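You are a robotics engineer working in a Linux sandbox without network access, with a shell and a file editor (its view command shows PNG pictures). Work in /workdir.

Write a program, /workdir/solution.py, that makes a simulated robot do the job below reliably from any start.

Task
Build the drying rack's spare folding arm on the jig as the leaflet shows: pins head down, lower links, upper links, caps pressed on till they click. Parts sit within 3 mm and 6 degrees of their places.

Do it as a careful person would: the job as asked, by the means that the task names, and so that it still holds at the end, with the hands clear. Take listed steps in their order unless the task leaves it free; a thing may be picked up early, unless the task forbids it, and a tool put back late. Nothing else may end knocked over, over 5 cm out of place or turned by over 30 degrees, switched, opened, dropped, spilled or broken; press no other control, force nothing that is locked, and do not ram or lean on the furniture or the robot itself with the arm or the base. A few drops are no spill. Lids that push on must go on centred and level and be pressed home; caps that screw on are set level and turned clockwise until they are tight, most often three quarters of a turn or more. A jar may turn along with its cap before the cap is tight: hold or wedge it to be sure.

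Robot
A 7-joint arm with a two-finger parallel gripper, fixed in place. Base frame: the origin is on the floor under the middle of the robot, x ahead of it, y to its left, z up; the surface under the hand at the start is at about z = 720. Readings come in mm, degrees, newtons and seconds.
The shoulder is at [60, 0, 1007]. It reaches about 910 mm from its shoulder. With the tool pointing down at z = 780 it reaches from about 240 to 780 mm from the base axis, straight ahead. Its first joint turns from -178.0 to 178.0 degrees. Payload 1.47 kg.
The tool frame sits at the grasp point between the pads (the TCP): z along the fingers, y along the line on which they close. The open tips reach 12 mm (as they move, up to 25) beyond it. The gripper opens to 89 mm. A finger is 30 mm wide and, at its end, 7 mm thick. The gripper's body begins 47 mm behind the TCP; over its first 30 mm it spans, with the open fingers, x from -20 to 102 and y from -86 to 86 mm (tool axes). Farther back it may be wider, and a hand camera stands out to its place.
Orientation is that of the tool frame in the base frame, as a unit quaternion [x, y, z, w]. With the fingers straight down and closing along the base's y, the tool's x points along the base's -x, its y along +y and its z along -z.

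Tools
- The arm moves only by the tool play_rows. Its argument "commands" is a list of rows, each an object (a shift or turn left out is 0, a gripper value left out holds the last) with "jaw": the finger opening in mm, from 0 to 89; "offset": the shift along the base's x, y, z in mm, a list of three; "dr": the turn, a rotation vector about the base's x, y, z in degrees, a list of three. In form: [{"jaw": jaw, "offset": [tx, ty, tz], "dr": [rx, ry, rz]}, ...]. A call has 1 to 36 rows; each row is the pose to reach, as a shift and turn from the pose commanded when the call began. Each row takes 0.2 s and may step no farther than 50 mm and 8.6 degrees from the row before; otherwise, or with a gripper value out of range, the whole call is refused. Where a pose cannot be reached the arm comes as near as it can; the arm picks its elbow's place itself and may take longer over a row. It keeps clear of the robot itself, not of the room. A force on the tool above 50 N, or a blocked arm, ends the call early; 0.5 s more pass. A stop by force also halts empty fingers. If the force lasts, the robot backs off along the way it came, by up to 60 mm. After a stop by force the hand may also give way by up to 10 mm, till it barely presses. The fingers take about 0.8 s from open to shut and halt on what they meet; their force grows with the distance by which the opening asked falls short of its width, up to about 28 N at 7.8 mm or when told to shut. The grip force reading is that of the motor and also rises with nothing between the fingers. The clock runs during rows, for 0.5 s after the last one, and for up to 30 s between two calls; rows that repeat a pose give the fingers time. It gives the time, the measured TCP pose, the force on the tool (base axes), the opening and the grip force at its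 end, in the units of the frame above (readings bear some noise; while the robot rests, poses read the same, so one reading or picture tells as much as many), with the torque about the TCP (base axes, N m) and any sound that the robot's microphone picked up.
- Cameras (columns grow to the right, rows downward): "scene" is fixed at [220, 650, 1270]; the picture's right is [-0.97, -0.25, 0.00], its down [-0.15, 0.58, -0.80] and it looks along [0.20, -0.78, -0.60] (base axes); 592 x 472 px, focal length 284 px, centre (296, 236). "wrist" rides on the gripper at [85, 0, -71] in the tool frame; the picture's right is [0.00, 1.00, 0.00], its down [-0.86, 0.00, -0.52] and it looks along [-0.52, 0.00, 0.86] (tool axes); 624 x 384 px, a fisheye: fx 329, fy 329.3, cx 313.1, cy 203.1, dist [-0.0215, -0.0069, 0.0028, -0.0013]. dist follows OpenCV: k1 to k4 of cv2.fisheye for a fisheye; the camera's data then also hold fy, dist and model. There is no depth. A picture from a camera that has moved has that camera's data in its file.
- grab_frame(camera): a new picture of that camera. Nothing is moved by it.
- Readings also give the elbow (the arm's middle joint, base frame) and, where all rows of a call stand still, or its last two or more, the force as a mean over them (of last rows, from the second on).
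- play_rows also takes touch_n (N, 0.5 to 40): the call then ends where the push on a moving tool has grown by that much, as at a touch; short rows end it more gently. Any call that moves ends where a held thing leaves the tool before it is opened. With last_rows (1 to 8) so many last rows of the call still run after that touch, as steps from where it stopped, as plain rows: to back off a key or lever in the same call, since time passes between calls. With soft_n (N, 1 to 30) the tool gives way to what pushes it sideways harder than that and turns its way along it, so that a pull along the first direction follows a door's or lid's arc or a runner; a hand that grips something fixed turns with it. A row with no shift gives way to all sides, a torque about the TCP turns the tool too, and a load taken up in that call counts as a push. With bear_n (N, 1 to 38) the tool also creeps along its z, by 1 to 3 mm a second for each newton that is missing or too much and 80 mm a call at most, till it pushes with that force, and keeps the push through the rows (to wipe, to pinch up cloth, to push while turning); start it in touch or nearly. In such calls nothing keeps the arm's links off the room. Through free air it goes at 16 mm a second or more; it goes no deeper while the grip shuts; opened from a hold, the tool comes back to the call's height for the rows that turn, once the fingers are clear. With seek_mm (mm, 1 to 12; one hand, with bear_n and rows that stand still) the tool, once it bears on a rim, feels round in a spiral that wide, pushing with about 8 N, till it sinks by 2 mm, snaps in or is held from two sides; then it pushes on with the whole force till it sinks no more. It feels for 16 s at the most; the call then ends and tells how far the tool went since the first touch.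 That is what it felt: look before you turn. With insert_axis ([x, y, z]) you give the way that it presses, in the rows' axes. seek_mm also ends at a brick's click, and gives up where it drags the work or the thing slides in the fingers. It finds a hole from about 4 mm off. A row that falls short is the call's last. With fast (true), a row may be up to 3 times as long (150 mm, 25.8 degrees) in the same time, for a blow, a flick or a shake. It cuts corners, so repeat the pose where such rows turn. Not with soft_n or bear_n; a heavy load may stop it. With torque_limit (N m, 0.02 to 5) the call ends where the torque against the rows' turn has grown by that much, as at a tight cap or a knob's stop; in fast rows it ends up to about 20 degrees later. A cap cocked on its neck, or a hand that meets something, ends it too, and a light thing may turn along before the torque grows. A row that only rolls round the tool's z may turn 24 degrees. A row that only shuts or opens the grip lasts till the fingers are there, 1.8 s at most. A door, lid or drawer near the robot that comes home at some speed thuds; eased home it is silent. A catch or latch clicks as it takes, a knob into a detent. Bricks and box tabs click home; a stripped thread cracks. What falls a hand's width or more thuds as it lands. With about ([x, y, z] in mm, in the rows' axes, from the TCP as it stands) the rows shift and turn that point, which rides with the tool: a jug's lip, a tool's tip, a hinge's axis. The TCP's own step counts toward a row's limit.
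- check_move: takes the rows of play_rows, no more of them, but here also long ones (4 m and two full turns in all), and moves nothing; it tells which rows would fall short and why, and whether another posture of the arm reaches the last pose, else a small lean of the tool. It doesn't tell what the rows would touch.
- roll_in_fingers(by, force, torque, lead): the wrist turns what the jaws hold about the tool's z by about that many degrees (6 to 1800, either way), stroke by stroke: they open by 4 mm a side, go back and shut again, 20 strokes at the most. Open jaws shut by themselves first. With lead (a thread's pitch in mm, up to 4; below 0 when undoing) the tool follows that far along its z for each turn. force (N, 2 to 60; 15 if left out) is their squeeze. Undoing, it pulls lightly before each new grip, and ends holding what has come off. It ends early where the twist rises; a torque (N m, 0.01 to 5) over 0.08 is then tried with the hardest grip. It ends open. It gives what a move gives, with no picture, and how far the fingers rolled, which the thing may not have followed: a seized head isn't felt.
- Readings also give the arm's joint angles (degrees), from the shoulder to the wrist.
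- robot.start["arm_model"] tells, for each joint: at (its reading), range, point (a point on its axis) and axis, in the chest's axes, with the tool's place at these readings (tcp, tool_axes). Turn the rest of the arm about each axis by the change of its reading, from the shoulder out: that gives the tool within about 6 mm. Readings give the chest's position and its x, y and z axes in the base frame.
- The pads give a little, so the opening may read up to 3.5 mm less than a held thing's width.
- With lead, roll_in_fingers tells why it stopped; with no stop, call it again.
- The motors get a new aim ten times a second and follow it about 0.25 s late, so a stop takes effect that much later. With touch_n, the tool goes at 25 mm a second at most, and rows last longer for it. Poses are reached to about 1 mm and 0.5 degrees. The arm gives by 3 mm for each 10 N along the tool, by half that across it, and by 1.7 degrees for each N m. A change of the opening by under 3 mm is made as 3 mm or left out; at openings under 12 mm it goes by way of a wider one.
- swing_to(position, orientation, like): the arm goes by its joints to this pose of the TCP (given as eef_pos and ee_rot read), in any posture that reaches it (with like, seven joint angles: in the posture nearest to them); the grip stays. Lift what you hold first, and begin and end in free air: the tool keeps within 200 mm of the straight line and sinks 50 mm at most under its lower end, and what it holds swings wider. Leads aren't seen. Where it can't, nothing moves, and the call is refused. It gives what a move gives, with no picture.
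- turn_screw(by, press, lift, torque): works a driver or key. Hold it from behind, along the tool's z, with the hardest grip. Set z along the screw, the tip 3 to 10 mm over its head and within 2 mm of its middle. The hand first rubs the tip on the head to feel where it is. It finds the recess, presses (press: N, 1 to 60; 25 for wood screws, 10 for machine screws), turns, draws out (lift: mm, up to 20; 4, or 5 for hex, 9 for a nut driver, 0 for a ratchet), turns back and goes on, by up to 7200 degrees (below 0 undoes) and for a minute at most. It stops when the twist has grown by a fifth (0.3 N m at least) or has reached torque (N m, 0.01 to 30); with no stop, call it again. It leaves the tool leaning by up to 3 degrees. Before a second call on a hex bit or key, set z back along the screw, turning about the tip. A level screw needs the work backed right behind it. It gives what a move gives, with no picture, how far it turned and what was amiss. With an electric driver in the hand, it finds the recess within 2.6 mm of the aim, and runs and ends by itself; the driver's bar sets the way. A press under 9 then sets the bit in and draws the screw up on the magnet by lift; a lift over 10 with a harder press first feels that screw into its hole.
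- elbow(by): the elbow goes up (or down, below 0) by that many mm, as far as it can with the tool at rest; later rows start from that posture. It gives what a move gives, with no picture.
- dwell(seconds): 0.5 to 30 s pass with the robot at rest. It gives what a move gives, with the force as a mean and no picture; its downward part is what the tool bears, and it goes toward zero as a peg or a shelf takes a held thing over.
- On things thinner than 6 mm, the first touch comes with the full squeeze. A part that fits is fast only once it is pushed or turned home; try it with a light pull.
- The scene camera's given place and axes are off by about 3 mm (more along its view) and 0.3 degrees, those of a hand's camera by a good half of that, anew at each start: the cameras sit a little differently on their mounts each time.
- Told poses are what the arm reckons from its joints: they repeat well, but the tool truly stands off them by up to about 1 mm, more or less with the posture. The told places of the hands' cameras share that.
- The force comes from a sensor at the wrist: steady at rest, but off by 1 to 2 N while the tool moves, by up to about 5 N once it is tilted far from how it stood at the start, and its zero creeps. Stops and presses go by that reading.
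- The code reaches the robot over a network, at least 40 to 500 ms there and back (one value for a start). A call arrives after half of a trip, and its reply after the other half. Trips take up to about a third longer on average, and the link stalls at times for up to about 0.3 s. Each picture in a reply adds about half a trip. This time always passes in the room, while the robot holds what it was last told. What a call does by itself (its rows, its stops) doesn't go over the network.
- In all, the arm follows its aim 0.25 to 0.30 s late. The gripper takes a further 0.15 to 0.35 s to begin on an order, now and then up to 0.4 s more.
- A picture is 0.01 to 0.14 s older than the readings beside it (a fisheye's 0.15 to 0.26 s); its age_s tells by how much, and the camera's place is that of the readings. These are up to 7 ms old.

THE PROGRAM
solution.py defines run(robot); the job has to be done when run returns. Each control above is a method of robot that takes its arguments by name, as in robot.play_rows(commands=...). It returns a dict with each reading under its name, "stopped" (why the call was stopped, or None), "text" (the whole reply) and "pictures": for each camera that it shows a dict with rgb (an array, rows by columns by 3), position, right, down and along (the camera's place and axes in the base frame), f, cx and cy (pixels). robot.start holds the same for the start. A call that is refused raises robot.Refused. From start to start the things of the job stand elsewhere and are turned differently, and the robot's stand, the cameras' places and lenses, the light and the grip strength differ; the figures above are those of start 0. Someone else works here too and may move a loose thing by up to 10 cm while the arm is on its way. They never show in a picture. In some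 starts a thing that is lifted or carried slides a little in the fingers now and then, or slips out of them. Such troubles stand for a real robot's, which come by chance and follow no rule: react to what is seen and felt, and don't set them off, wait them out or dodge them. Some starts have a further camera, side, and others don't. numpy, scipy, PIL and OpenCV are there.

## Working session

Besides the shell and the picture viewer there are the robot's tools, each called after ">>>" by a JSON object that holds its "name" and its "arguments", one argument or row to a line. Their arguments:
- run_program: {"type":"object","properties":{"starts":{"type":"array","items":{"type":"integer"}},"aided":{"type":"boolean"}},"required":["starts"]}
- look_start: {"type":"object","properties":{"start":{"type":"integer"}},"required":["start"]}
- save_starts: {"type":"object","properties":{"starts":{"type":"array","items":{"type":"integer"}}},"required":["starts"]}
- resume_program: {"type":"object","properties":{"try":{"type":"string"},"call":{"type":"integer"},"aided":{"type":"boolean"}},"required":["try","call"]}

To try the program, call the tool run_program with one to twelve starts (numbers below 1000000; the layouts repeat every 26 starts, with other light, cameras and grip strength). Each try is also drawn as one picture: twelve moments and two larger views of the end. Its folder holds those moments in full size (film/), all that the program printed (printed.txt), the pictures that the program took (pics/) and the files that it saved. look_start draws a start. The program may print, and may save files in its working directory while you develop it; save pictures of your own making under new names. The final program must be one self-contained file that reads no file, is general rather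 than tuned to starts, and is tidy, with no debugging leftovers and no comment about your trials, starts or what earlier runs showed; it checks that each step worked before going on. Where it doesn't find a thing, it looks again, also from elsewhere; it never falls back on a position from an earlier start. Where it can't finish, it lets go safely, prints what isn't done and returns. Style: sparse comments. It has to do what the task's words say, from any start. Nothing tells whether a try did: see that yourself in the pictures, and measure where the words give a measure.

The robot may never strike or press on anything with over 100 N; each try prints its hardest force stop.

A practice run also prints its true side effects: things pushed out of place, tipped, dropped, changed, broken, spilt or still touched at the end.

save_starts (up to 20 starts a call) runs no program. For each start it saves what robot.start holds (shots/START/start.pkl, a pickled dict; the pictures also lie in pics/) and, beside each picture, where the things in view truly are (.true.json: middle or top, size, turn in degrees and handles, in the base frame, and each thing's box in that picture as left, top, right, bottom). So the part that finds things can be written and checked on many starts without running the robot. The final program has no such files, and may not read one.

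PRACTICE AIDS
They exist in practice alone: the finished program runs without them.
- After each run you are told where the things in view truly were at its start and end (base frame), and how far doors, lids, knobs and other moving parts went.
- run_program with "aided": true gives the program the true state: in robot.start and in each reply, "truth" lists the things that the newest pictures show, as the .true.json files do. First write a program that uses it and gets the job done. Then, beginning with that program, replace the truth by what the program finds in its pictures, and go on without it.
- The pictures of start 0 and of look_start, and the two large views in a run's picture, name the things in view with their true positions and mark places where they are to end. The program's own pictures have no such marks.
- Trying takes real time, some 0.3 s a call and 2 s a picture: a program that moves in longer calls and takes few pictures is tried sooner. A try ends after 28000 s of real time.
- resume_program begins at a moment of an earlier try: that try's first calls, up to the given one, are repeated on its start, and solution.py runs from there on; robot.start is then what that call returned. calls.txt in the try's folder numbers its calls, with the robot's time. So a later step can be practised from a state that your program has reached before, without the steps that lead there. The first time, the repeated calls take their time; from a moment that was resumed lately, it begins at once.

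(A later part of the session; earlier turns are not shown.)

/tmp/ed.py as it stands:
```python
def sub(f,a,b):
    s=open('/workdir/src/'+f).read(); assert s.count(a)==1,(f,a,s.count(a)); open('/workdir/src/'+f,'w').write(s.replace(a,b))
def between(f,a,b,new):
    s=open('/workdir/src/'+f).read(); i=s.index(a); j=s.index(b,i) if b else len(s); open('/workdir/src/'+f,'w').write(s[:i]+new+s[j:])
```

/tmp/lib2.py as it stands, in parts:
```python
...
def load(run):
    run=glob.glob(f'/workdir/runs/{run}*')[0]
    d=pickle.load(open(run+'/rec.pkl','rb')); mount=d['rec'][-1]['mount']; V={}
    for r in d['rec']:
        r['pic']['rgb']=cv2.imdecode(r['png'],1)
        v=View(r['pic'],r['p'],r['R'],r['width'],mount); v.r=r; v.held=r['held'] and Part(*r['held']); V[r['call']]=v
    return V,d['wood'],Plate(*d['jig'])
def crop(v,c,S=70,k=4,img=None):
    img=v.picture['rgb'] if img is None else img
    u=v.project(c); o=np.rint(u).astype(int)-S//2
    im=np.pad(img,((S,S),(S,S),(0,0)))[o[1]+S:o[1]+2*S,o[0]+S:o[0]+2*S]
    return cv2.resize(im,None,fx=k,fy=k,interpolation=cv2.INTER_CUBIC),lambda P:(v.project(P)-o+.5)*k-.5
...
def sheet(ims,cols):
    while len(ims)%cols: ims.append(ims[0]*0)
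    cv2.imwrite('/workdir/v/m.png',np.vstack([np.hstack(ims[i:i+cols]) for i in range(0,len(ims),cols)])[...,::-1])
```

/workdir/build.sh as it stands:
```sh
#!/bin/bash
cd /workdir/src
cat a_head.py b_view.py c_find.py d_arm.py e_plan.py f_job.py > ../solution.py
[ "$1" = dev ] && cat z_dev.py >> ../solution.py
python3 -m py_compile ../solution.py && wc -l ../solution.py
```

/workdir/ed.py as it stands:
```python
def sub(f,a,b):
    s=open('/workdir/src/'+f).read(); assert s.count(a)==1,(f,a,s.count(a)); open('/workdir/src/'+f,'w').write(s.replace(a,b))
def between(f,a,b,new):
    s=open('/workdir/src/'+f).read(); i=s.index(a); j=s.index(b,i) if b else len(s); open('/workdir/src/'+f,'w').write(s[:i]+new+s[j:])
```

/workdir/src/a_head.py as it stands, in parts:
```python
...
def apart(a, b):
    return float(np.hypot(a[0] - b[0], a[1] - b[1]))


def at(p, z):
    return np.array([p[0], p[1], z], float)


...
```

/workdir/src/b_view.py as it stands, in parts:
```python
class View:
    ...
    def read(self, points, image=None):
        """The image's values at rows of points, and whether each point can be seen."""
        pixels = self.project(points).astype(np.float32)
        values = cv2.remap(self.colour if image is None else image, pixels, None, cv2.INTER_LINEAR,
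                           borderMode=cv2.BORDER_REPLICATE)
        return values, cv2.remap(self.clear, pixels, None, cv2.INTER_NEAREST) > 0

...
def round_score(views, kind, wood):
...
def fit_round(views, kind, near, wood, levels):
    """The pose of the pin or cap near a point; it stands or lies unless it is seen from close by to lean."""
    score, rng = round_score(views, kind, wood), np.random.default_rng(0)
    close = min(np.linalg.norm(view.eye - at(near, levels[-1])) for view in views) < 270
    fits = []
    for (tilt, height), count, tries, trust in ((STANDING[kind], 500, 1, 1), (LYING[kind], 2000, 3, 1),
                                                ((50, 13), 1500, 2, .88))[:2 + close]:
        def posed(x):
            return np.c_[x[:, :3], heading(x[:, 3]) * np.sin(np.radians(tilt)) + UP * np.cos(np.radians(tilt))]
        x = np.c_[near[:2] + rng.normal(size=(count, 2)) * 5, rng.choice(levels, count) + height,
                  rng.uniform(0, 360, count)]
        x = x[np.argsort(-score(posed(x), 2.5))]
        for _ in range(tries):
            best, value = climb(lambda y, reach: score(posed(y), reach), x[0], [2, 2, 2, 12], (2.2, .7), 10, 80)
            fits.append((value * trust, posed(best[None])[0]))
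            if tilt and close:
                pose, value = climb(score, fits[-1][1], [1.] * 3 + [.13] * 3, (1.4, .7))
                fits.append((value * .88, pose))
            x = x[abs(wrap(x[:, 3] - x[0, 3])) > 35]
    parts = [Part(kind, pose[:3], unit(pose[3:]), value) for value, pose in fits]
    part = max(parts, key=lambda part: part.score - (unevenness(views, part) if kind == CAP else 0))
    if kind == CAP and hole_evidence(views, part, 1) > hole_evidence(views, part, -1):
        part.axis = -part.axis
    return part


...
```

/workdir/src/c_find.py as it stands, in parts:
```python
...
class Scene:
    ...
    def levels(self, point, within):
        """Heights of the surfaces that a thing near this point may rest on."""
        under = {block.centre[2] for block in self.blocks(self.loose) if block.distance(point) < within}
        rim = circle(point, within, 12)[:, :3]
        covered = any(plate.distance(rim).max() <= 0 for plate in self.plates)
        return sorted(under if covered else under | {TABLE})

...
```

View /workdir/v/m.png

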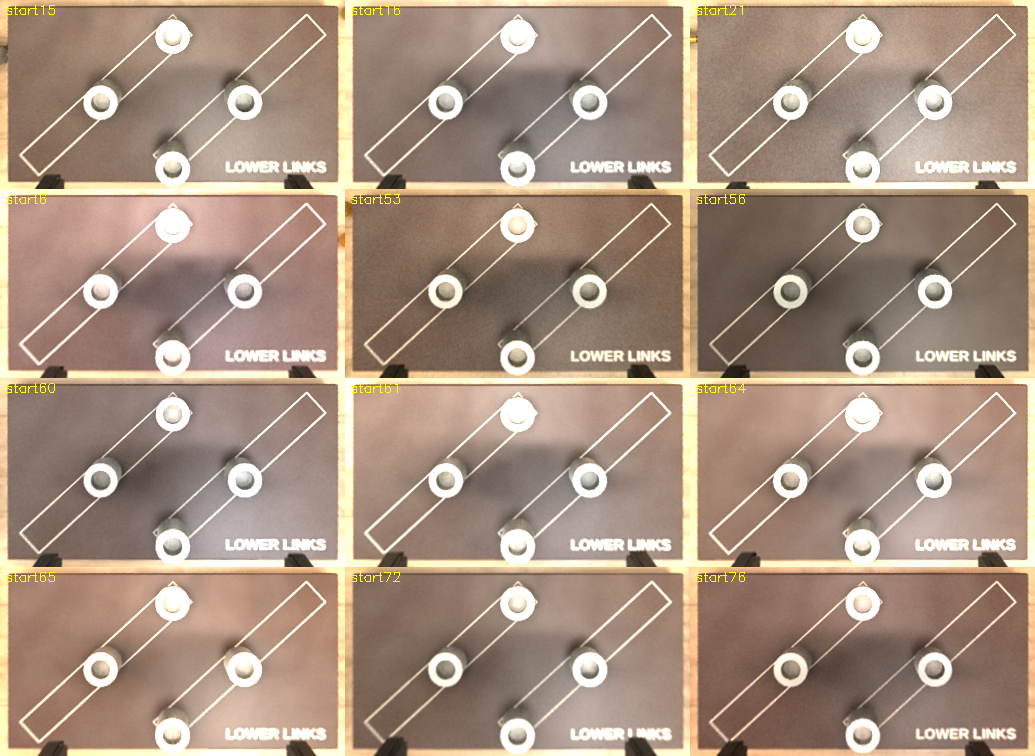

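```bash
cd /workdir && grep -H "DROPPED" runs/*/log.txt runs/*/printed.txt | cut -c1-150 | sort -u; echo; sed -n '/^29[0-9] /,/^345 /p' runs/023_start64/log.txt | cut -c1-170 | head -30; echo; grep -h -B2 -A3 "take.*None" runs/023_start{64,56,76}/log.txt | cut -c1-170; grep -c . runs/023_*/log.txt; grep -h "posture\|REFUSED\|BLOCKED\|seek" runs/02[23]*/log.txt | cut -c1-170 | head -60
```

```text
runs/014_start19/log.txt:153 DROPPED at [524.  -29.4 797.4]
runs/014_start19/log.txt:273 DROPPED at [ 682.5 -352.1  785.1]
runs/014_start19/log.txt:464 DROPPED at [449.   34.9 828. ]
runs/014_start19/printed.txt:153 DROPPED at [524.  -29.4 797.4]
runs/014_start19/printed.txt:273 DROPPED at [ 682.5 -352.1  785.1]
runs/014_start19/printed.txt:464 DROPPED at [449.   34.9 828. ]
runs/017_start15/log.txt:243 DROPPED at [ 572.8 -427.6  790.6]
runs/017_start15/log.txt:255 DROPPED at [ 652.5 -284.5  840.1]
runs/017_start15/printed.txt:243 DROPPED at [ 572.8 -427.6  790.6]
runs/017_start15/printed.txt:255 DROPPED at [ 652.5 -284.5  840.1]
runs/023_start64/log.txt:301 DROPPED at [ 384.5 -297.5  767.9]
runs/023_start64/printed.txt:301 DROPPED at [ 384.5 -297.5  767.9]

295 inspect cap [ 384.5 -297.4  727. ] t0 y0 s0.49 (err [ 0.5 -0.4  0. ] T0) cost 0/0 yaw 320 z 748.0 open 34 ready
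298   lower 748.00 short 0.30 F [-0.2 -0.5 -0.3]
301 STOP stopped in row 1: the held thing left the tool; the commanded pose is now the measured one [ 384.5 -297.5  767.9]
301 DROPPED at [ 384.5 -297.5  767.9]
312 inspect cap [ 394.7 -300.6  730.4] t26 y-48 s0.45 (err [-0.3  0.4  3.4] T0) cost 0/0 yaw 320 z 748.0 open 34 
315   lower 748.00 short 0.20 F [-0.6 -0.4  0.1]
318   take cap 18.80 [-0.3  0.  17.9]
318   aside cap tilt 14.00 [356.   34.  746.2]
321   lower 741.21 short 8.49 F [-0.3 -0.2 -0.3]
330 inspect cap [355.6  25.7 727. ] t0 y0 s0.44 (err [ 0.6 -0.3  0. ] T0) cost 0/0 yaw 0 z 748.0 open 34 ready
333   lower 748.00 short 0.20 F [-0.6 -0.3  0.1]
336   take cap 18.80 [-0.4  0.  21.3]
339   held cap true-prior [-0.2  0.5  0.1] after [-0.2  0.5  0.1] tilt 0
339   jig [0.6 0.1] 0.1 1
342   lower 788.30 short 3.60 F [-0.3 -0.4  0.7]
349   push [595.3  20.1 789.1] clicks 0 peak 21.90
349   install cap True
357   verify cap True
361   lower 798.00 short 4.10 F [-0.8 -0.7  1. ]
369   push [592.9  20.3 801. ] clicks 1 peak 28.80
371   press_home True
377 inspect cap [480.8 302.3 736. ] t0 y0 s0.62 (err [-0.2  0.3  0. ] T0) cost 0/0 yaw 30 z 757.0 open 34 ready
380   lower 757.00 short -0.50 F [-0.4 -0.5  0.3]
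383   take cap 18.80 [ 0.1  0.  20.6]
386   held cap true-prior [-0.2  0.  -0.1] after [-0.2  0.  -0.1] tilt 0
386   jig [0.6 0.2] 0.0 1
389   lower 787.60 short 3.50 F [-0.6 -0.3  0.6]
395   push [539.3  80.6 791.1] clicks 1 peak 22.10
395   install cap True
403   verify cap True

70 inspect pin [ 416.3 -234.4  733. ] t0 y0 s0.66 (err [ 0.3 -0.4  0. ] T0) cost 0/0 yaw 330 z 755.0 open 26 ready
73   lower 755.00 short -0.20 F [ 0.2  0.2 -0.1]
77   take pin 26.10 None
83 inspect pin [534.1 328.2 742. ] t0 y0 s0.58 (err [0.1 0.2 0. ] T0) cost 0/0 yaw 30 z 764.0 open 26 ready
86   lower 764.00 short 0.10 F [0.3 0.4 0.1]
89   take pin 7.50 [ 0.2 -0.  22.2]
--
416 inspect cap [444.2 413.7 727. ] t0 y0 s0.56 (err [ 0.2 -0.3  0. ] T0) cost 4/0 yaw 0 z 748.0 open 34 ready
419   lower 748.00 short 0.30 F [-0.3  0.5  0.3]
423   take cap 34.00 None
434 inspect cap [446.7 495.7 727. ] t0 y0 s0.55 (err [-0.3 -0.3  0. ] T0) cost 0/0 yaw 310 z 748.0 open 34 ready
437   lower 748.00 short -0.70 F [-0.2  0.6  0.4]
440   take cap 18.70 [ 0.   0.  20.5]
--
331 inspect cap [542.1 299.4 736. ] t0 y0 s0.66 (err [0.1 0.4 0. ] T0) cost 0/0 yaw 30 z 757.0 open 34 ready
334   lower 757.00 short -0.10 F [-0.3 -0.4 -0.5]
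338   take cap 34.00 None
344 inspect cap [ 440.8 -387.1  727. ] t0 y0 s0.46 (err [ 0.8 -0.1  0. ] T0) cost 0/0 yaw 10 z 748.0 open 34 ready
347   lower 748.00 short -0.50 F [-0.1 -0.6 -0.5]
350   take cap 18.70 [-0.4  0.  20.6]
runs/023_start53/log.txt:126
runs/023_start56/log.txt:137
runs/023_start60/log.txt:130
runs/023_start61/log.txt:127
runs/023_start64/log.txt:146
runs/023_start65/log.txt:129
runs/023_start72/log.txt:125
runs/023_start76/log.txt:125
82   seek [537.5 -20.9 780.6] [-0.3 -0.2  0.6] [-1.7, -0.3, -0.3] None stopped in row 3: it sank and bears again, or
175   seek [483.7 -80.6 781.1] [-0.3 -0.1  1.2] [-0.9, 0.1, -5.5] None stopped in row 3: it sank and bears again, or
401   seek [486.4 -73.4 797.8] [-0.7  2.1  8. ] [1.3, 7.5, -2.4] None None
410   seek [487.4 -86.8 797.5] [-4.4 -2.6  9.4] [1.7, -5.7, -2.5] None None
419   seek [488.2 -76.4 797.1] [-0.1  2.4  6.5] [2.6, 5.3, -1.2] None None
422   seek [591.7 -95.7 797. ] [-4.2 -4.8  9. ] [3.8, -6.0, -2.4] None None
431   seek [583.9 -82.3 796.8] [1.6 1.  7.1] [-4.5, 7.5, -2.3] None None
440   seek [582.4 -79.5 796.7] [ 1.9 -1.9  7.6] [-5.7, 10.7, -1.5] None None
108   seek [ 586.8 -139.6  785.8] [0.1 0.1 1.2] [-1.3, 0.3, -5.9] None stopped in row 3: it sank and bears again, or
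155   seek [531.8 -79.2 781. ] [ 0.3 -0.7  0.3] [-1.4, 0.9, 0.0] None stopped in row 3: it sank and bears again, or
56   seek [582.1 -30.  780. ] [-0.2  0.2  0.4] [-1.7, -0.2, -0.8] None stopped in row 3: it sank and bears again, or
135   seek [485.3 -30.2 784.7] [-0.2  0.3  3.7] [-2.9, -0.4, -1.5] None None
149 REFUSED swing_to it found no way there; nothing moved [ 10.2 -18.1  -2.7 161.9  -1.6  36.3 -80.1] [ -76.3   24.9   40.   141.9   40.9   73.6 -154.8]
47 REFUSED swing_to it found no way there; nothing moved [  38.1   12.2    5.2  117.8   -1.5   49.9 -136.5] [ 85.7  24.1 -40.  130.  -32.   88.2 149.2]
74   seek [592.2  69.9 781.4] [ 0.5 -0.1  0.9] [-1.8, -0.1, 0.2] None stopped in row 3: it sank and bears again, or
175   seek [482.6  70.5 786. ] [ 0.1 -0.7  1.1] [-1.0, 0.0, -5.4] None stopped in row 3: it sank and bears again, or
56   seek [592.5  20.1 780.9] [-0.4  0.2  1.1] [-1.1, -0.1, -5.5] None stopped in row 3: it sank and bears again, or
96   seek [536.3  79.7 781.1] [ 0.3  0.2 -0.2] [-1.7, -0.9, -0.1] None stopped in row 3: it sank and bears again, or
56   seek [591.2  19.4 780.4] [-0.3  0.5  0.2] [-1.7, -0.4, -0.4] None stopped in row 3: it sank and bears again, or
83   seek [536.8  79.5 780.8] [0.  0.6 0.1] [-1.2, -0.4, -5.6] None stopped in row 3: it sank and bears again, or
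154   seek [482.   20.  781.1] [0.2 0.1 0.4] [-0.9, 0.1, -5.3] None stopped in row 3: it sank and bears again, or
227   seek [519.5  59.4 782.5] [-0.2  0.4  0.5] [-0.6, -0.5, -9.1] None stopped in row 3: it sank and bears again, or
56   seek [642.5  20.2 780.6] [ 0.  -0.4  0.8] [-0.6, 0.4, -5.4] None stopped in row 3: it sank and bears again, or
83   seek [587.9  79.6 780.8] [-0.3 -0.1  1. ] [-0.7, -0.1, -5.3] None stopped in row 3: it sank and bears again, or
139   seek [532.5  19.9 785.8] [-0.2 -0.1  1.3] [-1.0, -0.3, -5.3] None stopped in row 3: it sank and bears again, or
```

```bash
cd /workdir && export OMP_NUM_THREADS=1 && cat > /tmp/t23.py <<'E'
exec(open('/workdir/lib2.py').read())
V,wood,jig=load('023_start64')
vs=[v for c,v in V.items() if 302<=c<=312]
print([c for c in V if 302<=c<=312])
ims=[]
near=np.array([395,-301,727.])
for v in vs:
    print([ (t['centre'],t.get('tilt')) for t in v.r['truth'] if t['name']=='pin cap' and apart(t['centre'],near)<40])
    im,pr=crop(v,near,S=80,k=4); ims.append(im.copy())
sheet(ims,3)
E
python3 /tmp/t23.py
```

```text
[306, 309, 312]
[([395.0, -301.0, 727.0], 0)]
[([395.0, -301.0, 727.0], 0)]
[([395.0, -301.0, 727.0], 0)]
```

View /workdir/v/m.png

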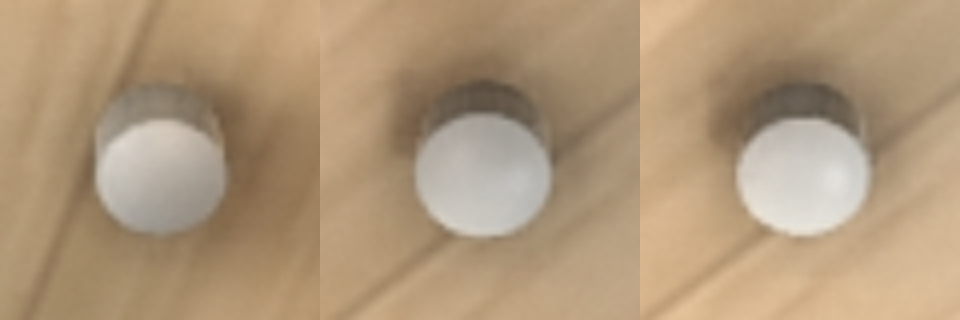

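```bash
cd /workdir && python3 - <<'E'
from ed import *
sub('b_view.py','''    """The pose of the pin or cap near a point; it stands or lies unless it is seen from close by to lean."""
    score, rng = round_score(views, kind, wood), np.random.default_rng(0)
    close = min(np.linalg.norm(view.eye - at(near, levels[-1])) for view in views) < 270
''','''    """The pose of the pin or cap near a point; it stands or lies unless it is seen from close by to lean on an edge."""
    score, rng = round_score(views, kind, wood), np.random.default_rng(0)
    may_lean = len(levels) > 1 and min(np.linalg.norm(view.eye - at(near, levels[-1])) for view in views) < 270
''')
sub('b_view.py','[:2 + close]','[:2 + may_lean]')
sub('b_view.py','if tilt and close:','if tilt and may_lean:')
E
./build.sh dev
```

```text
1440 ../solution.py
```

>>> {"name": "run_program", "arguments": {
  "starts": [55,57,59,63,66,69,74,75,77,62,70,71],
  "aided": true
}}

```text
start 55: the program ran to its end; ended at 696 s after 399 calls; force stops 0; side effects: none; picture: runs/024_start55/film.png
truly, at the start (base frame, mm): pivot pin middle [556.0, 437.0, 742.0], turned -121.0 degrees; pivot pin middle [446.0, 243.0, 733.0], turned 100.0 degrees; pivot pin middle [307.0, -248.0, 733.0], turned -91.0 degrees; pivot pin middle [538.0, -402.0, 733.0], turned -46.0 degrees; flat link middle [600.0, 324.0, 743.0], turned -100.0 degrees; flat link middle [578.0, -275.0, 743.0], turned -90.0 degrees; flat link middle [655.0, 314.0, 743.0], turned -100.0 degrees; flat link middle [633.0, -275.0, 743.0], turned -90.0 degrees; pin cap middle [450.0, 366.0, 727.0], turned -170.0 degrees; pin cap middle [524.0, 249.0, 736.0], turned 64.0 degrees; pin cap middle [446.0, -260.0, 727.0], turned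 -99.0 degrees; pin cap middle [532.0, -256.0, 736.0], turned 78.0 degrees; green parts board middle [581.0, 327.0, 730.0], turned -100.0 degrees; link jig middle [538.0, 20.0, 736.0], turned -90.0 degrees; blue t-shirt middle [589.0, 613.0, 752.0], its own corners (two of the hem, then the upper outer ends) [[593.0, 534.0, 721.0], [585.0, 606.0, 721.0], [687.0, 662.0, 721.0], [512.0, 558.0, 721.0]], the middle of its top edge [611.0, 697.0, 725.0], 20% lying open
truly, at the end (base frame, mm): flat link middle [539.0, -40.0, 754.0], turned -47.0 degrees; flat link middle [538.0, 80.0, 754.0], turned -47.0 degrees; flat link middle [539.0, -40.0, 759.0], turned -133.0 degrees; flat link middle [538.0, 80.0, 759.0], turned -133.0 degrees; pin cap middle [539.0, -40.0, 770.0], turned 169.0 degrees; pin cap middle [538.0, 80.0, 770.0], turned 34.0 degrees; pin cap middle [484.0, 20.0, 770.0], turned -100.0 degrees; pin cap middle [593.0, 20.0, 770.0], turned 108.0 degrees; link jig middle [538.0, 20.0, 736.0], turned -90.0 degrees; blue parts board middle [558.0, -275.0, 730.0], turned -90.0 degrees; green parts board middle [581.0, 327.0, 730.0], turned -100.0 degrees
50   take pin 26.00 None
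221   SLID [-1.6  0.   2. ] 3.11
350   press_home True
397   press_home True
calls 399 robot s 696.4 real s 941 asides 0

start 57: the program ran to its end; ended at 623 s after 381 calls; force stops 0; side effects: none; picture: runs/024_start57/film.png
truly, at the start (base frame, mm): pivot pin middle [557.0, 292.0, 742.0], turned 63.0 degrees; pivot pin middle [495.0, 170.0, 733.0], turned 39.0 degrees; pivot pin middle [566.0, -402.0, 742.0], turned 32.0 degrees; pivot pin middle [653.0, -217.0, 742.0], turned -5.0 degrees; flat link middle [628.0, 265.0, 743.0], turned -90.0 degrees; flat link middle [628.0, -329.0, 743.0], turned -90.0 degrees; flat link middle [683.0, 265.0, 743.0], turned -90.0 degrees; flat link middle [683.0, -329.0, 743.0], turned -90.0 degrees; pin cap middle [518.0, 245.0, 736.0], turned 153.0 degrees; pin cap middle [521.0, 348.0, 736.0], turned 139.0 degrees; pin cap middle [419.0, -330.0, 727.0], turned 87.0 degrees; pin cap middle [515.0, -318.0, 736.0], turned 124.0 degrees; green parts board middle [608.0, 265.0, 730.0], turned -90.0 degrees; link jig middle [588.0, -30.0, 736.0], turned -90.0 degrees
truly, at the end (base frame, mm): flat link middle [588.0, -90.0, 754.0], turned -48.0 degrees; flat link middle [589.0, 30.0, 754.0], turned -48.0 degrees; flat link middle [588.0, -90.0, 759.0], turned -133.0 degrees; flat link middle [588.0, 30.0, 759.0], turned -132.0 degrees; pin cap middle [589.0, 30.0, 770.0], turned 122.0 degrees; pin cap middle [588.0, -90.0, 770.0], turned 112.0 degrees; pin cap middle [533.0, -30.0, 770.0], turned 120.0 degrees; pin cap middle [643.0, -30.0, 770.0], turned 154.0 degrees; link jig middle [588.0, -30.0, 736.0], turned -90.0 degrees; green parts board middle [608.0, 265.0, 730.0], turned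 -90.0 degrees; blue parts board middle [608.0, -329.0, 730.0], turned -90.0 degrees
333   press_home True
379   press_home True
calls 381 robot s 622.7 real s 892 asides 0

start 59: the program ran to its end; ended at 794 s after 433 calls; force stops 0; side effects: none; picture: runs/024_start59/film.png
truly, at the start (base frame, mm): pivot pin middle [513.0, 401.0, 726.0], turned 3.0 degrees; pivot pin middle [445.0, 366.0, 733.0], turned -82.0 degrees; pivot pin middle [373.0, -356.0, 733.0], turned -175.0 degrees; pivot pin middle [447.0, -239.0, 733.0], turned -15.0 degrees; flat link middle [593.0, 257.0, 743.0], turned -88.0 degrees; flat link middle [578.0, -325.0, 743.0], turned -90.0 degrees; flat link middle [648.0, 259.0, 743.0], turned -88.0 degrees; flat link middle [633.0, -325.0, 743.0], turned -90.0 degrees; pin cap middle [536.0, 165.0, 736.0], turned -119.0 degrees; pin cap middle [475.0, 248.0, 736.0], turned 164.0 degrees; pin cap middle [519.0, -297.0, 736.0], turned -35.0 degrees; pin cap middle [445.0, -347.0, 727.0], turned -134.0 degrees; link jig middle [538.0, -30.0, 736.0], turned -90.0 degrees; green parts board middle [573.0, 256.0, 730.0], turned -88.0 degrees
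truly, at the end (base frame, mm): flat link middle [539.0, 30.0, 754.0], turned -48.0 degrees; flat link middle [539.0, 30.0, 759.0], turned -132.0 degrees; flat link middle [538.0, -90.0, 754.0], turned -48.0 degrees; flat link middle [539.0, -90.0, 759.0], turned -133.0 degrees; pin cap middle [539.0, 30.0, 770.0], turned -142.0 degrees; pin cap middle [539.0, -90.0, 770.0], turned 134.0 degrees; pin cap middle [594.0, -30.0, 770.0], turned -6.0 degrees; pin cap middle [483.0, -30.0, 770.0], turned -134.0 degrees; link jig middle [538.0, -30.0, 736.0], turned -90.0 degrees; green parts board middle [573.0, 256.0, 730.0], turned -88.0 degrees; blue parts board middle [558.0, -325.0, 730.0], turned -90.0 degrees
50   take pin 26.00 None
334   press_home True
380   press_home True
calls 432 robot s 793.6 real s 1040 asides 2

start 63: the program ran to its end; ended at 662 s after 391 calls; force stops 0; side effects: none; picture: runs/024_start63/film.png
truly, at the start (base frame, mm): pivot pin middle [446.0, 276.0, 733.0], turned -158.0 degrees; pivot pin middle [667.0, 195.0, 733.0], turned -62.0 degrees; pivot pin middle [334.0, -330.0, 733.0], turned -72.0 degrees; pivot pin middle [668.0, -203.0, 733.0], turned 110.0 degrees; flat link middle [578.0, 265.0, 743.0], turned -90.0 degrees; flat link middle [569.0, -346.0, 743.0], turned -88.0 degrees; flat link middle [633.0, 265.0, 743.0], turned -90.0 degrees; flat link middle [624.0, -344.0, 743.0], turned -88.0 degrees; pin cap middle [461.0, 224.0, 736.0], turned 106.0 degrees; pin cap middle [673.0, 250.0, 727.0], turned 162.0 degrees; pin cap middle [534.0, -399.0, 736.0], turned -154.0 degrees; pin cap middle [491.0, -412.0, 736.0], turned -32.0 degrees; blue parts board middle [549.0, -346.0,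 730.0], turned -88.0 degrees; link jig middle [538.0, -30.0, 736.0], turned -90.0 degrees
truly, at the end (base frame, mm): flat link middle [539.0, -90.0, 754.0], turned -47.0 degrees; flat link middle [538.0, 30.0, 759.0], turned -132.0 degrees; flat link middle [539.0, -90.0, 759.0], turned -133.0 degrees; flat link middle [538.0, 30.0, 754.0], turned -47.0 degrees; pin cap middle [593.0, -30.0, 770.0], turned 67.0 degrees; pin cap middle [483.0, -30.0, 770.0], turned -19.0 degrees; pin cap middle [538.0, 30.0, 770.0], turned -135.0 degrees; pin cap middle [538.0, -90.0, 770.0], turned 12.0 degrees; link jig middle [538.0, -30.0, 736.0], turned -90.0 degrees; green parts board middle [558.0, 265.0, 730.0], turned -90.0 degrees; blue parts board middle [549.0, -346.0, 730.0], turned -88.0 degrees
289   press_home True
361   press_home True
calls 391 robot s 661.4 real s 986 asides 0

start 66: the program ran to its end; ended at 759 s after 418 calls; force stops 0; side effects: none; picture: runs/024_start66/film.png
truly, at the start (base frame, mm): pivot pin middle [505.0, 212.0, 742.0], turned -150.0 degrees; pivot pin middle [482.0, 413.0, 742.0], turned -96.0 degrees; pivot pin middle [365.0, -267.0, 733.0], turned 132.0 degrees; pivot pin middle [671.0, -275.0, 733.0], turned 123.0 degrees; flat link middle [583.0, 305.0, 743.0], turned -89.0 degrees; flat link middle [578.0, -275.0, 743.0], turned -90.0 degrees; flat link middle [638.0, 305.0, 743.0], turned -89.0 degrees; flat link middle [633.0, -275.0, 743.0], turned -90.0 degrees; pin cap middle [621.0, 444.0, 727.0], turned -174.0 degrees; pin cap middle [523.0, 449.0, 727.0], turned -114.0 degrees; pin cap middle [408.0, -238.0, 727.0], turned 98.0 degrees; pin cap middle [365.0, -317.0, 727.0],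 turned -10.0 degrees; green parts board middle [563.0, 305.0, 730.0], turned -89.0 degrees
truly, at the end (base frame, mm): flat link middle [538.0, -40.0, 754.0], turned -48.0 degrees; flat link middle [538.0, 80.0, 754.0], turned -47.0 degrees; flat link middle [539.0, -40.0, 759.0], turned -133.0 degrees; flat link middle [539.0, 80.0, 759.0], turned -133.0 degrees; pin cap middle [538.0, -40.0, 770.0], turned -83.0 degrees; pin cap middle [483.0, 20.0, 770.0], turned 115.0 degrees; pin cap middle [594.0, 20.0, 770.0], turned -2.0 degrees; pin cap middle [539.0, 80.0, 770.0], turned 30.0 degrees; link jig middle [538.0, 20.0, 736.0], turned -90.0 degrees; green parts board middle [563.0, 305.0, 730.0], turned -89.0 degrees; blue parts board middle [558.0, -275.0, 730.0], turned -90.0 degrees
76   take pin 26.00 None
218   SLID [-1.4  0.   1.4] 4.02
416   press_home True
calls 418 robot s 759.3 real s 968 asides 2

start 69: the program ran to its end; ended at 746 s after 438 calls; force stops 0; side effects: none; picture: runs/024_start69/film.png
truly, at the start (base frame, mm): pivot pin middle [569.0, 284.0, 742.0], turned -7.0 degrees; pivot pin middle [721.0, 139.0, 733.0], turned 2.0 degrees; pivot pin middle [394.0, -309.0, 733.0], turned -55.0 degrees; pivot pin middle [524.0, -232.0, 742.0], turned -64.0 degrees; flat link middle [628.0, 265.0, 743.0], turned -90.0 degrees; flat link middle [625.0, -317.0, 743.0], turned -93.0 degrees; flat link middle [683.0, 265.0, 743.0], turned -90.0 degrees; flat link middle [680.0, -319.0, 743.0], turned -93.0 degrees; pin cap middle [636.0, 408.0, 727.0], turned -110.0 degrees; pin cap middle [494.0, 199.0, 727.0], turned 27.0 degrees; pin cap middle [586.0, -371.0, 736.0], turned -21.0 degrees; pin cap middle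 [517.0, -402.0, 736.0], turned 5.0 degrees; link jig middle [588.0, -30.0, 736.0], turned -90.0 degrees; blue parts board middle [605.0, -316.0, 730.0], turned -93.0 degrees
truly, at the end (base frame, mm): flat link middle [588.0, -90.0, 754.0], turned -47.0 degrees; flat link middle [589.0, 30.0, 754.0], turned -48.0 degrees; flat link middle [589.0, -90.0, 759.0], turned -133.0 degrees; flat link middle [588.0, 30.0, 759.0], turned -132.0 degrees; pin cap middle [534.0, -30.0, 770.0], turned 102.0 degrees; pin cap middle [588.0, -90.0, 770.0], turned 24.0 degrees; pin cap middle [643.0, -30.0, 770.0], turned -9.0 degrees; pin cap middle [588.0, 30.0, 770.0], turned 45.0 degrees; link jig middle [588.0, -30.0, 736.0], turned -90.0 degrees; blue parts board middle [605.0, -316.0, 730.0], turned -93.0 degrees; green parts board middle [608.0, 265.0, 730.0], turned -90.0 degrees
281   press_home True
327   press_home True
374   press_home True
calls 438 robot s 746.0 real s 1092 asides 2

start 74: the program ran to its end; ended at 799 s after 466 calls; force stops 0; side effects: none; picture: runs/024_start74/film.png
truly, at the start (base frame, mm): pivot pin middle [587.0, 256.0, 742.0], turned 133.0 degrees; pivot pin middle [477.0, 205.0, 726.0], turned 140.0 degrees; pivot pin middle [371.0, -356.0, 733.0], turned -134.0 degrees; pivot pin middle [557.0, -245.0, 726.0], turned -166.0 degrees; flat link middle [628.0, 215.0, 743.0], turned -90.0 degrees; flat link middle [628.0, -375.0, 743.0], turned -90.0 degrees; flat link middle [683.0, 215.0, 743.0], turned -90.0 degrees; flat link middle [683.0, -375.0, 743.0], turned -90.0 degrees; pin cap middle [550.0, 222.0, 736.0], turned -90.0 degrees; pin cap middle [719.0, 158.0, 727.0], turned -178.0 degrees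; pin cap middle [519.0, -443.0, 736.0], turned 70.0 degrees; pin cap middle [564.0, -409.0, 736.0], turned -23.0 degrees; link jig middle [588.0, -80.0, 736.0], turned -90.0 degrees; green parts board middle [608.0, 215.0, 730.0], turned -90.0 degrees
truly, at the end (base frame, mm): flat link middle [588.0, -140.0, 754.0], turned -48.0 degrees; flat link middle [589.0, -20.0, 754.0], turned -47.0 degrees; flat link middle [588.0, -20.0, 759.0], turned -132.0 degrees; flat link middle [589.0, -140.0, 759.0], turned -133.0 degrees; pin cap middle [588.0, -20.0, 770.0], turned -112.0 degrees; pin cap middle [534.0, -80.0, 770.0], turned 2.0 degrees; pin cap middle [643.0, -80.0, 770.0], turned 109.0 degrees; pin cap middle [589.0, -140.0, 770.0], turned -13.0 degrees; link jig middle [588.0, -80.0, 736.0], turned -90.0 degrees; blue parts board middle [608.0, -375.0, 730.0], turned -90.0 degrees; green parts board middle [608.0, 215.0, 730.0], turned -90.0 degrees
309   take cap 33.90 None
356   press_home True
463   press_home True
calls 465 robot s 798.7 real s 1058 asides 3

start 75: the program ran to its end; ended at 792 s after 466 calls; force stops 0; side effects: none; picture: runs/024_start75/film.png
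truly, at the start (base frame, mm): pivot pin middle [483.0, 218.0, 742.0], turned -46.0 degrees; pivot pin middle [649.0, 178.0, 726.0], turned -17.0 degrees; pivot pin middle [465.0, -262.0, 742.0], turned -122.0 degrees; pivot pin middle [566.0, -412.0, 726.0], turned 159.0 degrees; flat link middle [578.0, 315.0, 743.0], turned -90.0 degrees; flat link middle [578.0, -270.0, 743.0], turned -94.0 degrees; flat link middle [633.0, 315.0, 743.0], turned -90.0 degrees; flat link middle [633.0, -274.0, 743.0], turned -94.0 degrees; pin cap middle [470.0, 444.0, 727.0], turned 167.0 degrees; pin cap middle [493.0, 369.0, 736.0], turned 21.0 degrees; pin cap middle [530.0, -332.0, 736.0], turned -18.0 degrees; pin cap middle [399.0, -300.0, 727.0], turned 148.0 degrees; green parts board middle [558.0, 315.0, 730.0], turned -90.0 degrees
truly, at the end (base frame, mm): flat link middle [539.0, -40.0, 759.0], turned -132.0 degrees; flat link middle [538.0, -40.0, 754.0], turned -48.0 degrees; flat link middle [539.0, 80.0, 754.0], turned -48.0 degrees; flat link middle [538.0, 80.0, 759.0], turned -132.0 degrees; pin cap middle [484.0, 20.0, 770.0], turned -109.0 degrees; pin cap middle [538.0, 80.0, 770.0], turned -23.0 degrees; pin cap middle [593.0, 20.0, 770.0], turned -9.0 degrees; pin cap middle [539.0, -40.0, 770.0], turned -171.0 degrees; link jig middle [538.0, 20.0, 736.0], turned -90.0 degrees; blue parts board middle [558.0, -268.0, 730.0], turned -94.0 degrees; green parts board middle [558.0, 315.0, 730.0], turned -90.0 degrees
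223 STOP stopped in row 3: the held thing left the tool; the commanded pose is now the measured one [578.1 288.5 825.8]
223 DROPPED at [578.1 288.5 825.8]
390   press_home True
463   press_home True
calls 465 robot s 792.4 real s 1097 asides 3

start 77: the program ran to its end; ended at 824 s after 458 calls; force stops 0; side effects: none; picture: runs/024_start77/film.png
truly, at the start (base frame, mm): pivot pin middle [556.0, 214.0, 742.0], turned 12.0 degrees; pivot pin middle [548.0, 319.0, 742.0], turned 169.0 degrees; pivot pin middle [475.0, -242.0, 742.0], turned 75.0 degrees; pivot pin middle [429.0, -148.0, 726.0], turned -155.0 degrees; flat link middle [582.0, 332.0, 743.0], turned -81.0 degrees; flat link middle [578.0, -275.0, 743.0], turned -90.0 degrees; flat link middle [637.0, 340.0, 743.0], turned -81.0 degrees; flat link middle [633.0, -275.0, 743.0], turned -90.0 degrees; pin cap middle [451.0, 419.0, 736.0], turned -122.0 degrees; pin cap middle [483.0, 260.0, 736.0], turned -134.0 degrees; pin cap middle [366.0, -270.0, 727.0], turned -28.0 degrees; pin cap middle [501.0, -404.0, 729.0], turned -148.0 degrees; blue parts board middle [558.0, -275.0, 730.0], turned -90.0 degrees; link jig middle [538.0, 20.0, 736.0], turned -90.0 degrees
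truly, at the end (base frame, mm): flat link middle [538.0, -40.0, 754.0], turned -48.0 degrees; flat link middle [539.0, 80.0, 754.0], turned -48.0 degrees; flat link middle [538.0, -40.0, 759.0], turned -132.0 degrees; flat link middle [538.0, 80.0, 759.0], turned -132.0 degrees; pin cap middle [539.0, 80.0, 770.0], turned -160.0 degrees; pin cap middle [593.0, 20.0, 770.0], turned -163.0 degrees; pin cap middle [538.0, -40.0, 770.0], turned -115.0 degrees; pin cap middle [483.0, 20.0, 770.0], turned 23.0 degrees; link jig middle [538.0, 20.0, 736.0], turned -90.0 degrees; blue parts board middle [558.0, -275.0, 730.0], turned -90.0 degrees; green parts board middle [563.0, 329.0, 730.0], turned -81.0 degrees
50 STOP the held thing left the tool; the commanded pose is now the measured one [584.6 113.2 825.2]
50 DROPPED at [584.6 113.2 825.2]
167 STOP stopped in row 4: the held thing left the tool; the commanded pose is now the measured one [356.4  39.8 824.9]
167 DROPPED at [356.4  39.8 824.9]
calls 457 robot s 824.3 real s 944 asides 4

start 62: the program ran to its end; ended at 850 s after 485 calls; force stops 0; side effects: none; picture: runs/024_start62/film.png
truly, at the start (base frame, mm): pivot pin middle [475.0, 335.0, 726.0], turned 42.0 degrees; pivot pin middle [665.0, 233.0, 726.0], turned -47.0 degrees; pivot pin middle [583.0, -210.0, 742.0], turned -153.0 degrees; pivot pin middle [738.0, -212.0, 726.0], turned -94.0 degrees; flat link middle [618.0, 365.0, 743.0], turned -91.0 degrees; flat link middle [628.0, -225.0, 743.0], turned -90.0 degrees; flat link middle [673.0, 365.0, 743.0], turned -91.0 degrees; flat link middle [683.0, -225.0, 743.0], turned -90.0 degrees; pin cap middle [567.0, 358.0, 736.0], turned 74.0 degrees; pin cap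 middle [723.0, 262.0, 727.0], turned 98.0 degrees; pin cap middle [542.0, -192.0, 736.0], turned -95.0 degrees; pin cap middle [587.0, -337.0, 736.0], turned -169.0 degrees; green parts board middle [598.0, 365.0, 730.0], turned -91.0 degrees; link jig middle [588.0, 70.0, 736.0], turned -90.0 degrees
truly, at the end (base frame, mm): flat link middle [588.0, 10.0, 754.0], turned -47.0 degrees; flat link middle [587.0, 130.0, 754.0], turned -47.0 degrees; flat link middle [588.0, 10.0, 759.0], turned -132.0 degrees; flat link middle [587.0, 130.0, 759.0], turned -132.0 degrees; pin cap middle [587.0, 130.0, 770.0], turned 48.0 degrees; pin cap middle [588.0, 10.0, 770.0], turned -68.0 degrees; pin cap middle [642.0, 70.0, 770.0], turned -72.0 degrees; pin cap middle [532.0, 69.0, 770.0], turned -140.0 degrees; link jig middle [587.0, 70.0, 736.0], turned -90.0 degrees; green parts board middle [598.0, 365.0, 730.0], turned -91.0 degrees; blue parts board middle [608.0, -225.0, 730.0], turned -90.0 degrees
189   take pin 35.90 None
376   press_home True
422   press_home True
calls 484 robot s 850.0 real s 1104 asides 4

start 70: the program ran to its end; ended at 787 s after 457 calls; force stops 0; side effects: none; picture: runs/024_start70/film.png
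truly, at the start (base frame, mm): pivot pin middle [607.0, 304.0, 742.0], turned 121.0 degrees; pivot pin middle [561.0, -269.0, 742.0], turned -117.0 degrees; pivot pin middle [611.0, -142.0, 733.0], turned 167.0 degrees; flat link middle [644.0, 342.0, 743.0], turned -92.0 degrees; flat link middle [628.0, -275.0, 743.0], turned -90.0 degrees; flat link middle [699.0, 340.0, 743.0], turned -92.0 degrees; flat link middle [683.0, -275.0, 743.0], turned -90.0 degrees; pin cap middle [496.0, 345.0, 727.0], turned -138.0 degrees; pin cap middle [529.0, 200.0, 727.0], turned 22.0 degrees; pin cap middle [413.0, -242.0, 727.0], turned -136.0 degrees; pin cap middle [482.0, -240.0, 727.0], turned 38.0 degrees; green parts board middle [624.0, 342.0, 730.0], turned -92.0 degrees; blue t-shirt middle [639.0, 613.0, 752.0], its own corners (two of the hem, then the upper outer ends) [[643.0, 534.0, 721.0], [635.0, 606.0, 721.0], [737.0, 662.0, 721.0], [562.0, 558.0, 721.0]], the middle of its top edge [661.0, 697.0, 725.0], 20% lying open
truly, at the end (base frame, mm): flat link middle [588.0, -40.0, 754.0], turned -48.0 degrees; flat link middle [588.0, 80.0, 754.0], turned -48.0 degrees; flat link middle [588.0, -40.0, 759.0], turned -133.0 degrees; flat link middle [588.0, 80.0, 759.0], turned -132.0 degrees; pin cap middle [588.0, -40.0, 770.0], turned -150.0 degrees; pin cap middle [533.0, 20.0, 770.0], turned -24.0 degrees; pin cap middle [588.0, 80.0, 770.0], turned -108.0 degrees; pin cap middle [643.0, 20.0, 770.0], turned 48.0 degrees; link jig middle [588.0, 20.0, 736.0], turned -90.0 degrees; blue parts board middle [608.0, -275.0, 730.0], turned -90.0 degrees; green parts board middle [624.0, 342.0, 730.0], turned -92.0 degrees
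129 STOP the held thing left the tool; the commanded pose is now the measured one [407.3   5.5 824.9]
129 HEARD thud
129 DROPPED at [407.3   5.5 824.9]
455   press_home True
calls 457 robot s 787.1 real s 961 asides 5

start 71: the program ran to its end; ended at 620 s after 366 calls; force stops 0; side effects: none; picture: runs/024_start71/film.png
truly, at the start (base frame, mm): pivot pin middle [588.0, 260.0, 742.0], turned 31.0 degrees; pivot pin middle [518.0, 211.0, 742.0], turned 161.0 degrees; pivot pin middle [566.0, -434.0, 742.0], turned 150.0 degrees; pivot pin middle [565.0, -236.0, 742.0], turned 83.0 degrees; flat link middle [628.0, 265.0, 743.0], turned -90.0 degrees; flat link middle [628.0, -325.0, 743.0], turned -90.0 degrees; flat link middle [683.0, 265.0, 743.0], turned -90.0 degrees; flat link middle [683.0, -325.0, 743.0], turned -90.0 degrees; pin cap middle [522.0, 392.0, 727.0], turned -79.0 degrees; pin cap middle [456.0, 310.0, 729.0], turned -98.0 degrees; pin cap middle [404.0, -290.0, 727.0], turned -100.0 degrees; pin cap middle [471.0, -301.0, 727.0], turned 117.0 degrees; link jig middle [588.0, -30.0, 736.0], turned -90.0 degrees
truly, at the end (base frame, mm): flat link middle [589.0, 30.0, 754.0], turned -48.0 degrees; flat link middle [588.0, 30.0, 759.0], turned -133.0 degrees; flat link middle [588.0, -90.0, 754.0], turned -48.0 degrees; flat link middle [589.0, -90.0, 759.0], turned -133.0 degrees; pin cap middle [534.0, -30.0, 770.0], turned 13.0 degrees; pin cap middle [588.0, 30.0, 770.0], turned -111.0 degrees; pin cap middle [643.0, -30.0, 770.0], turned -64.0 degrees; pin cap middle [588.0, -90.0, 770.0], turned 24.0 degrees; link jig middle [588.0, -30.0, 736.0], turned -90.0 degrees; blue parts board middle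 [608.0, -325.0, 730.0], turned -90.0 degrees; green parts board middle [608.0, 265.0, 730.0], turned -90.0 degrees
calls 366 robot s 620.1 real s 791 asides 1
```

```bash
cd /workdir && cat /tmp/t13.py | head -40; ls shots/0; for s in 75 77 70; do grep -A7 "DROPPED" runs/024_start$s/log.txt | cut -c1-165; done
```

```text
exec(open('/tmp/lib2.py').read())
arm=Arm(types.SimpleNamespace(start=pickle.load(open('/workdir/shots/0/start.pkl','rb'))))
def scene_at(jx,jy,gap):
    s=Scene(None,Plate(np.array([jx,jy,752.]),0)); s.boards=[Plate(np.array([jx+20,jy+sg*(265+gap),729.]),0,BOARD_HALF) for sg in (1,-1)]
    s.tall=np.full(s.grid.xy.shape[:2],TABLE,np.float32); return s
def lying(kind,x,y,yaw):
    t,h=LYING[kind]; return Part(kind,np.array([x,y,TABLE+h+.9*(kind==PIN)]),heading(yaw)*np.sin(np.radians(t))+UP*np.cos(np.radians(t)))
def sh(g): return 'None' if g is None else '%.0f/%.0f y%.0f t%.0f o%d%s'%(g.cost,g.pinch.cost,g.yaw,g.pinch.tilt,g.opening,' end'*g.pinch.endwise)
for name,(jx,jy),p in (('21',(588,-30),lying(PIN,636,134.5,-91)),('15cap',(538,-80),lying(CAP,570,89,-94)),('15pin',(538,-80),lying(PIN,640,78,-90))):
    s=scene_at(jx,jy,30); s.loose=[p]; t0=time.time(); g=plan_grasp(s,arm,p,1,0); print(name,sh(g),'%.1fs'%(time.time()-t0))
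    if g:
        arm.position,arm.rotation=g.position,g.rotation; h=in_hand(arm,p,g.pinch); print('   ',h.centre,h.axis,righting_tilt(h))
rng=np.random.default_rng(0)
for kind in (PIN,CAP,'up'):
    s=scene_at(588,20,30); out=[]
    while len(out)<24:
        y=rng.uniform(172,198); p=lying(kind,rng.uniform(530,650),y,rng.uniform(-180,180)) if kind!='up' else Part(CAP,np.array([rng.uniform(530,650),y,727]),UP)
        h=p.hull()
        if h[:,1].min()>170 and h[h[:,2]<729][:,1].max()<200:
            s.loose=[p]; g=plan_grasp(s,arm,p,1,0); out.append('%.0f,%.0f:%s'%(y-170,yaw_of(p.axis),'NONE' if g is None else '%.0f'%g.cost))
    print(kind,*out)
pics
start.pkl
223 DROPPED at [578.1 288.5 825.8]
232 inspect link [633.2 315.5 746. ] t90 y90 s0.82 (err [0.2 0.5 0.5] T0) cost 3/3 yaw -90 z 765.0 open 36 ready
235   lower 765.00 short 0.40 F [ 0.1 -0.1  0.2]
238   take link 20.10 [-27.    0.   19.5]
241   held link true-prior [0.5 0.4 0.1] after [0.5 0.4 0.1] tilt 0
241   jig [ 0.3 -0.4] 0.1 1
244   lower 773.40 short 2.60 F [0.3 0.  0. ]
244   install link True
50 DROPPED at [584.6 113.2 825.2]
60 inspect pin [561.9 200.6 733. ] t0 y0 s0.49 (err [-0.1  1.6  0. ] T0) cost 6/6 yaw 10 z 760.0 open 26 ready
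63   lower 760.00 short -0.20 F [ 0.  -0.2  0. ]
66   take pin 8.10 [-0.4 -0.  26.8]
69   held pin true-prior [-0.3  0.4 -0.1] after [-0.3  0.4 -0.1] tilt 0
69   jig [-0.5  0.1] 0.1 1
72   lower 782.80 short 2.80 F [-0.2  0.   0.3]
72   install pin True
--
167 DROPPED at [356.4  39.8 824.9]
177 inspect pin [374.2 -11.9 726.7] t103 y-56 s0.74 (err [1.2 0.1 0.7] T103) cost 0/0 yaw -56 z 746.2 open 28 
180   lower 746.20 short 0.00 F [-0.3 -0.1  0.1]
183   take pin 8.10 [-9.1 -0.  19.6]
183   aside pin tilt 72.00 [356.   45.8 749.9]
186   lower 744.91 short 4.99 F [-0.2  0.6  0.4]
195 inspect pin [355.  39. 733.] t0 y0 s0.65 (err [-0.  1.  0.] T0) cost 0/0 yaw 270 z 755.0 open 26 ready
198   lower 755.00 short 0.00 F [-0.1  0.1  0. ]
129 DROPPED at [407.3   5.5 824.9]
139 inspect pin [494.4  14.7 726.7] t103 y7 s0.77 (err [ 0.4 -0.3  0.7] T103) cost 28/25 yaw 7 z 746.7 open 28 
142   lower 746.67 short 0.13 F [ 0.  -0.2  0. ]
145   take pin 16.10 [ 9.7  0.  20.1]
145   aside pin tilt 0.00 [408.   20.3 746.8]
148   lower 741.80 short 4.80 F [-0.1 -0.3  0.9]
157 inspect pin [407.3  29.9 726.7] t103 y87 s0.78 (err [ 0.3 -0.1  0.7] T103) cost 0/0 yaw 87 z 746.2 open 28 
160   lower 746.20 short 0.50 F [-0.2 -0.4  0.3]
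```

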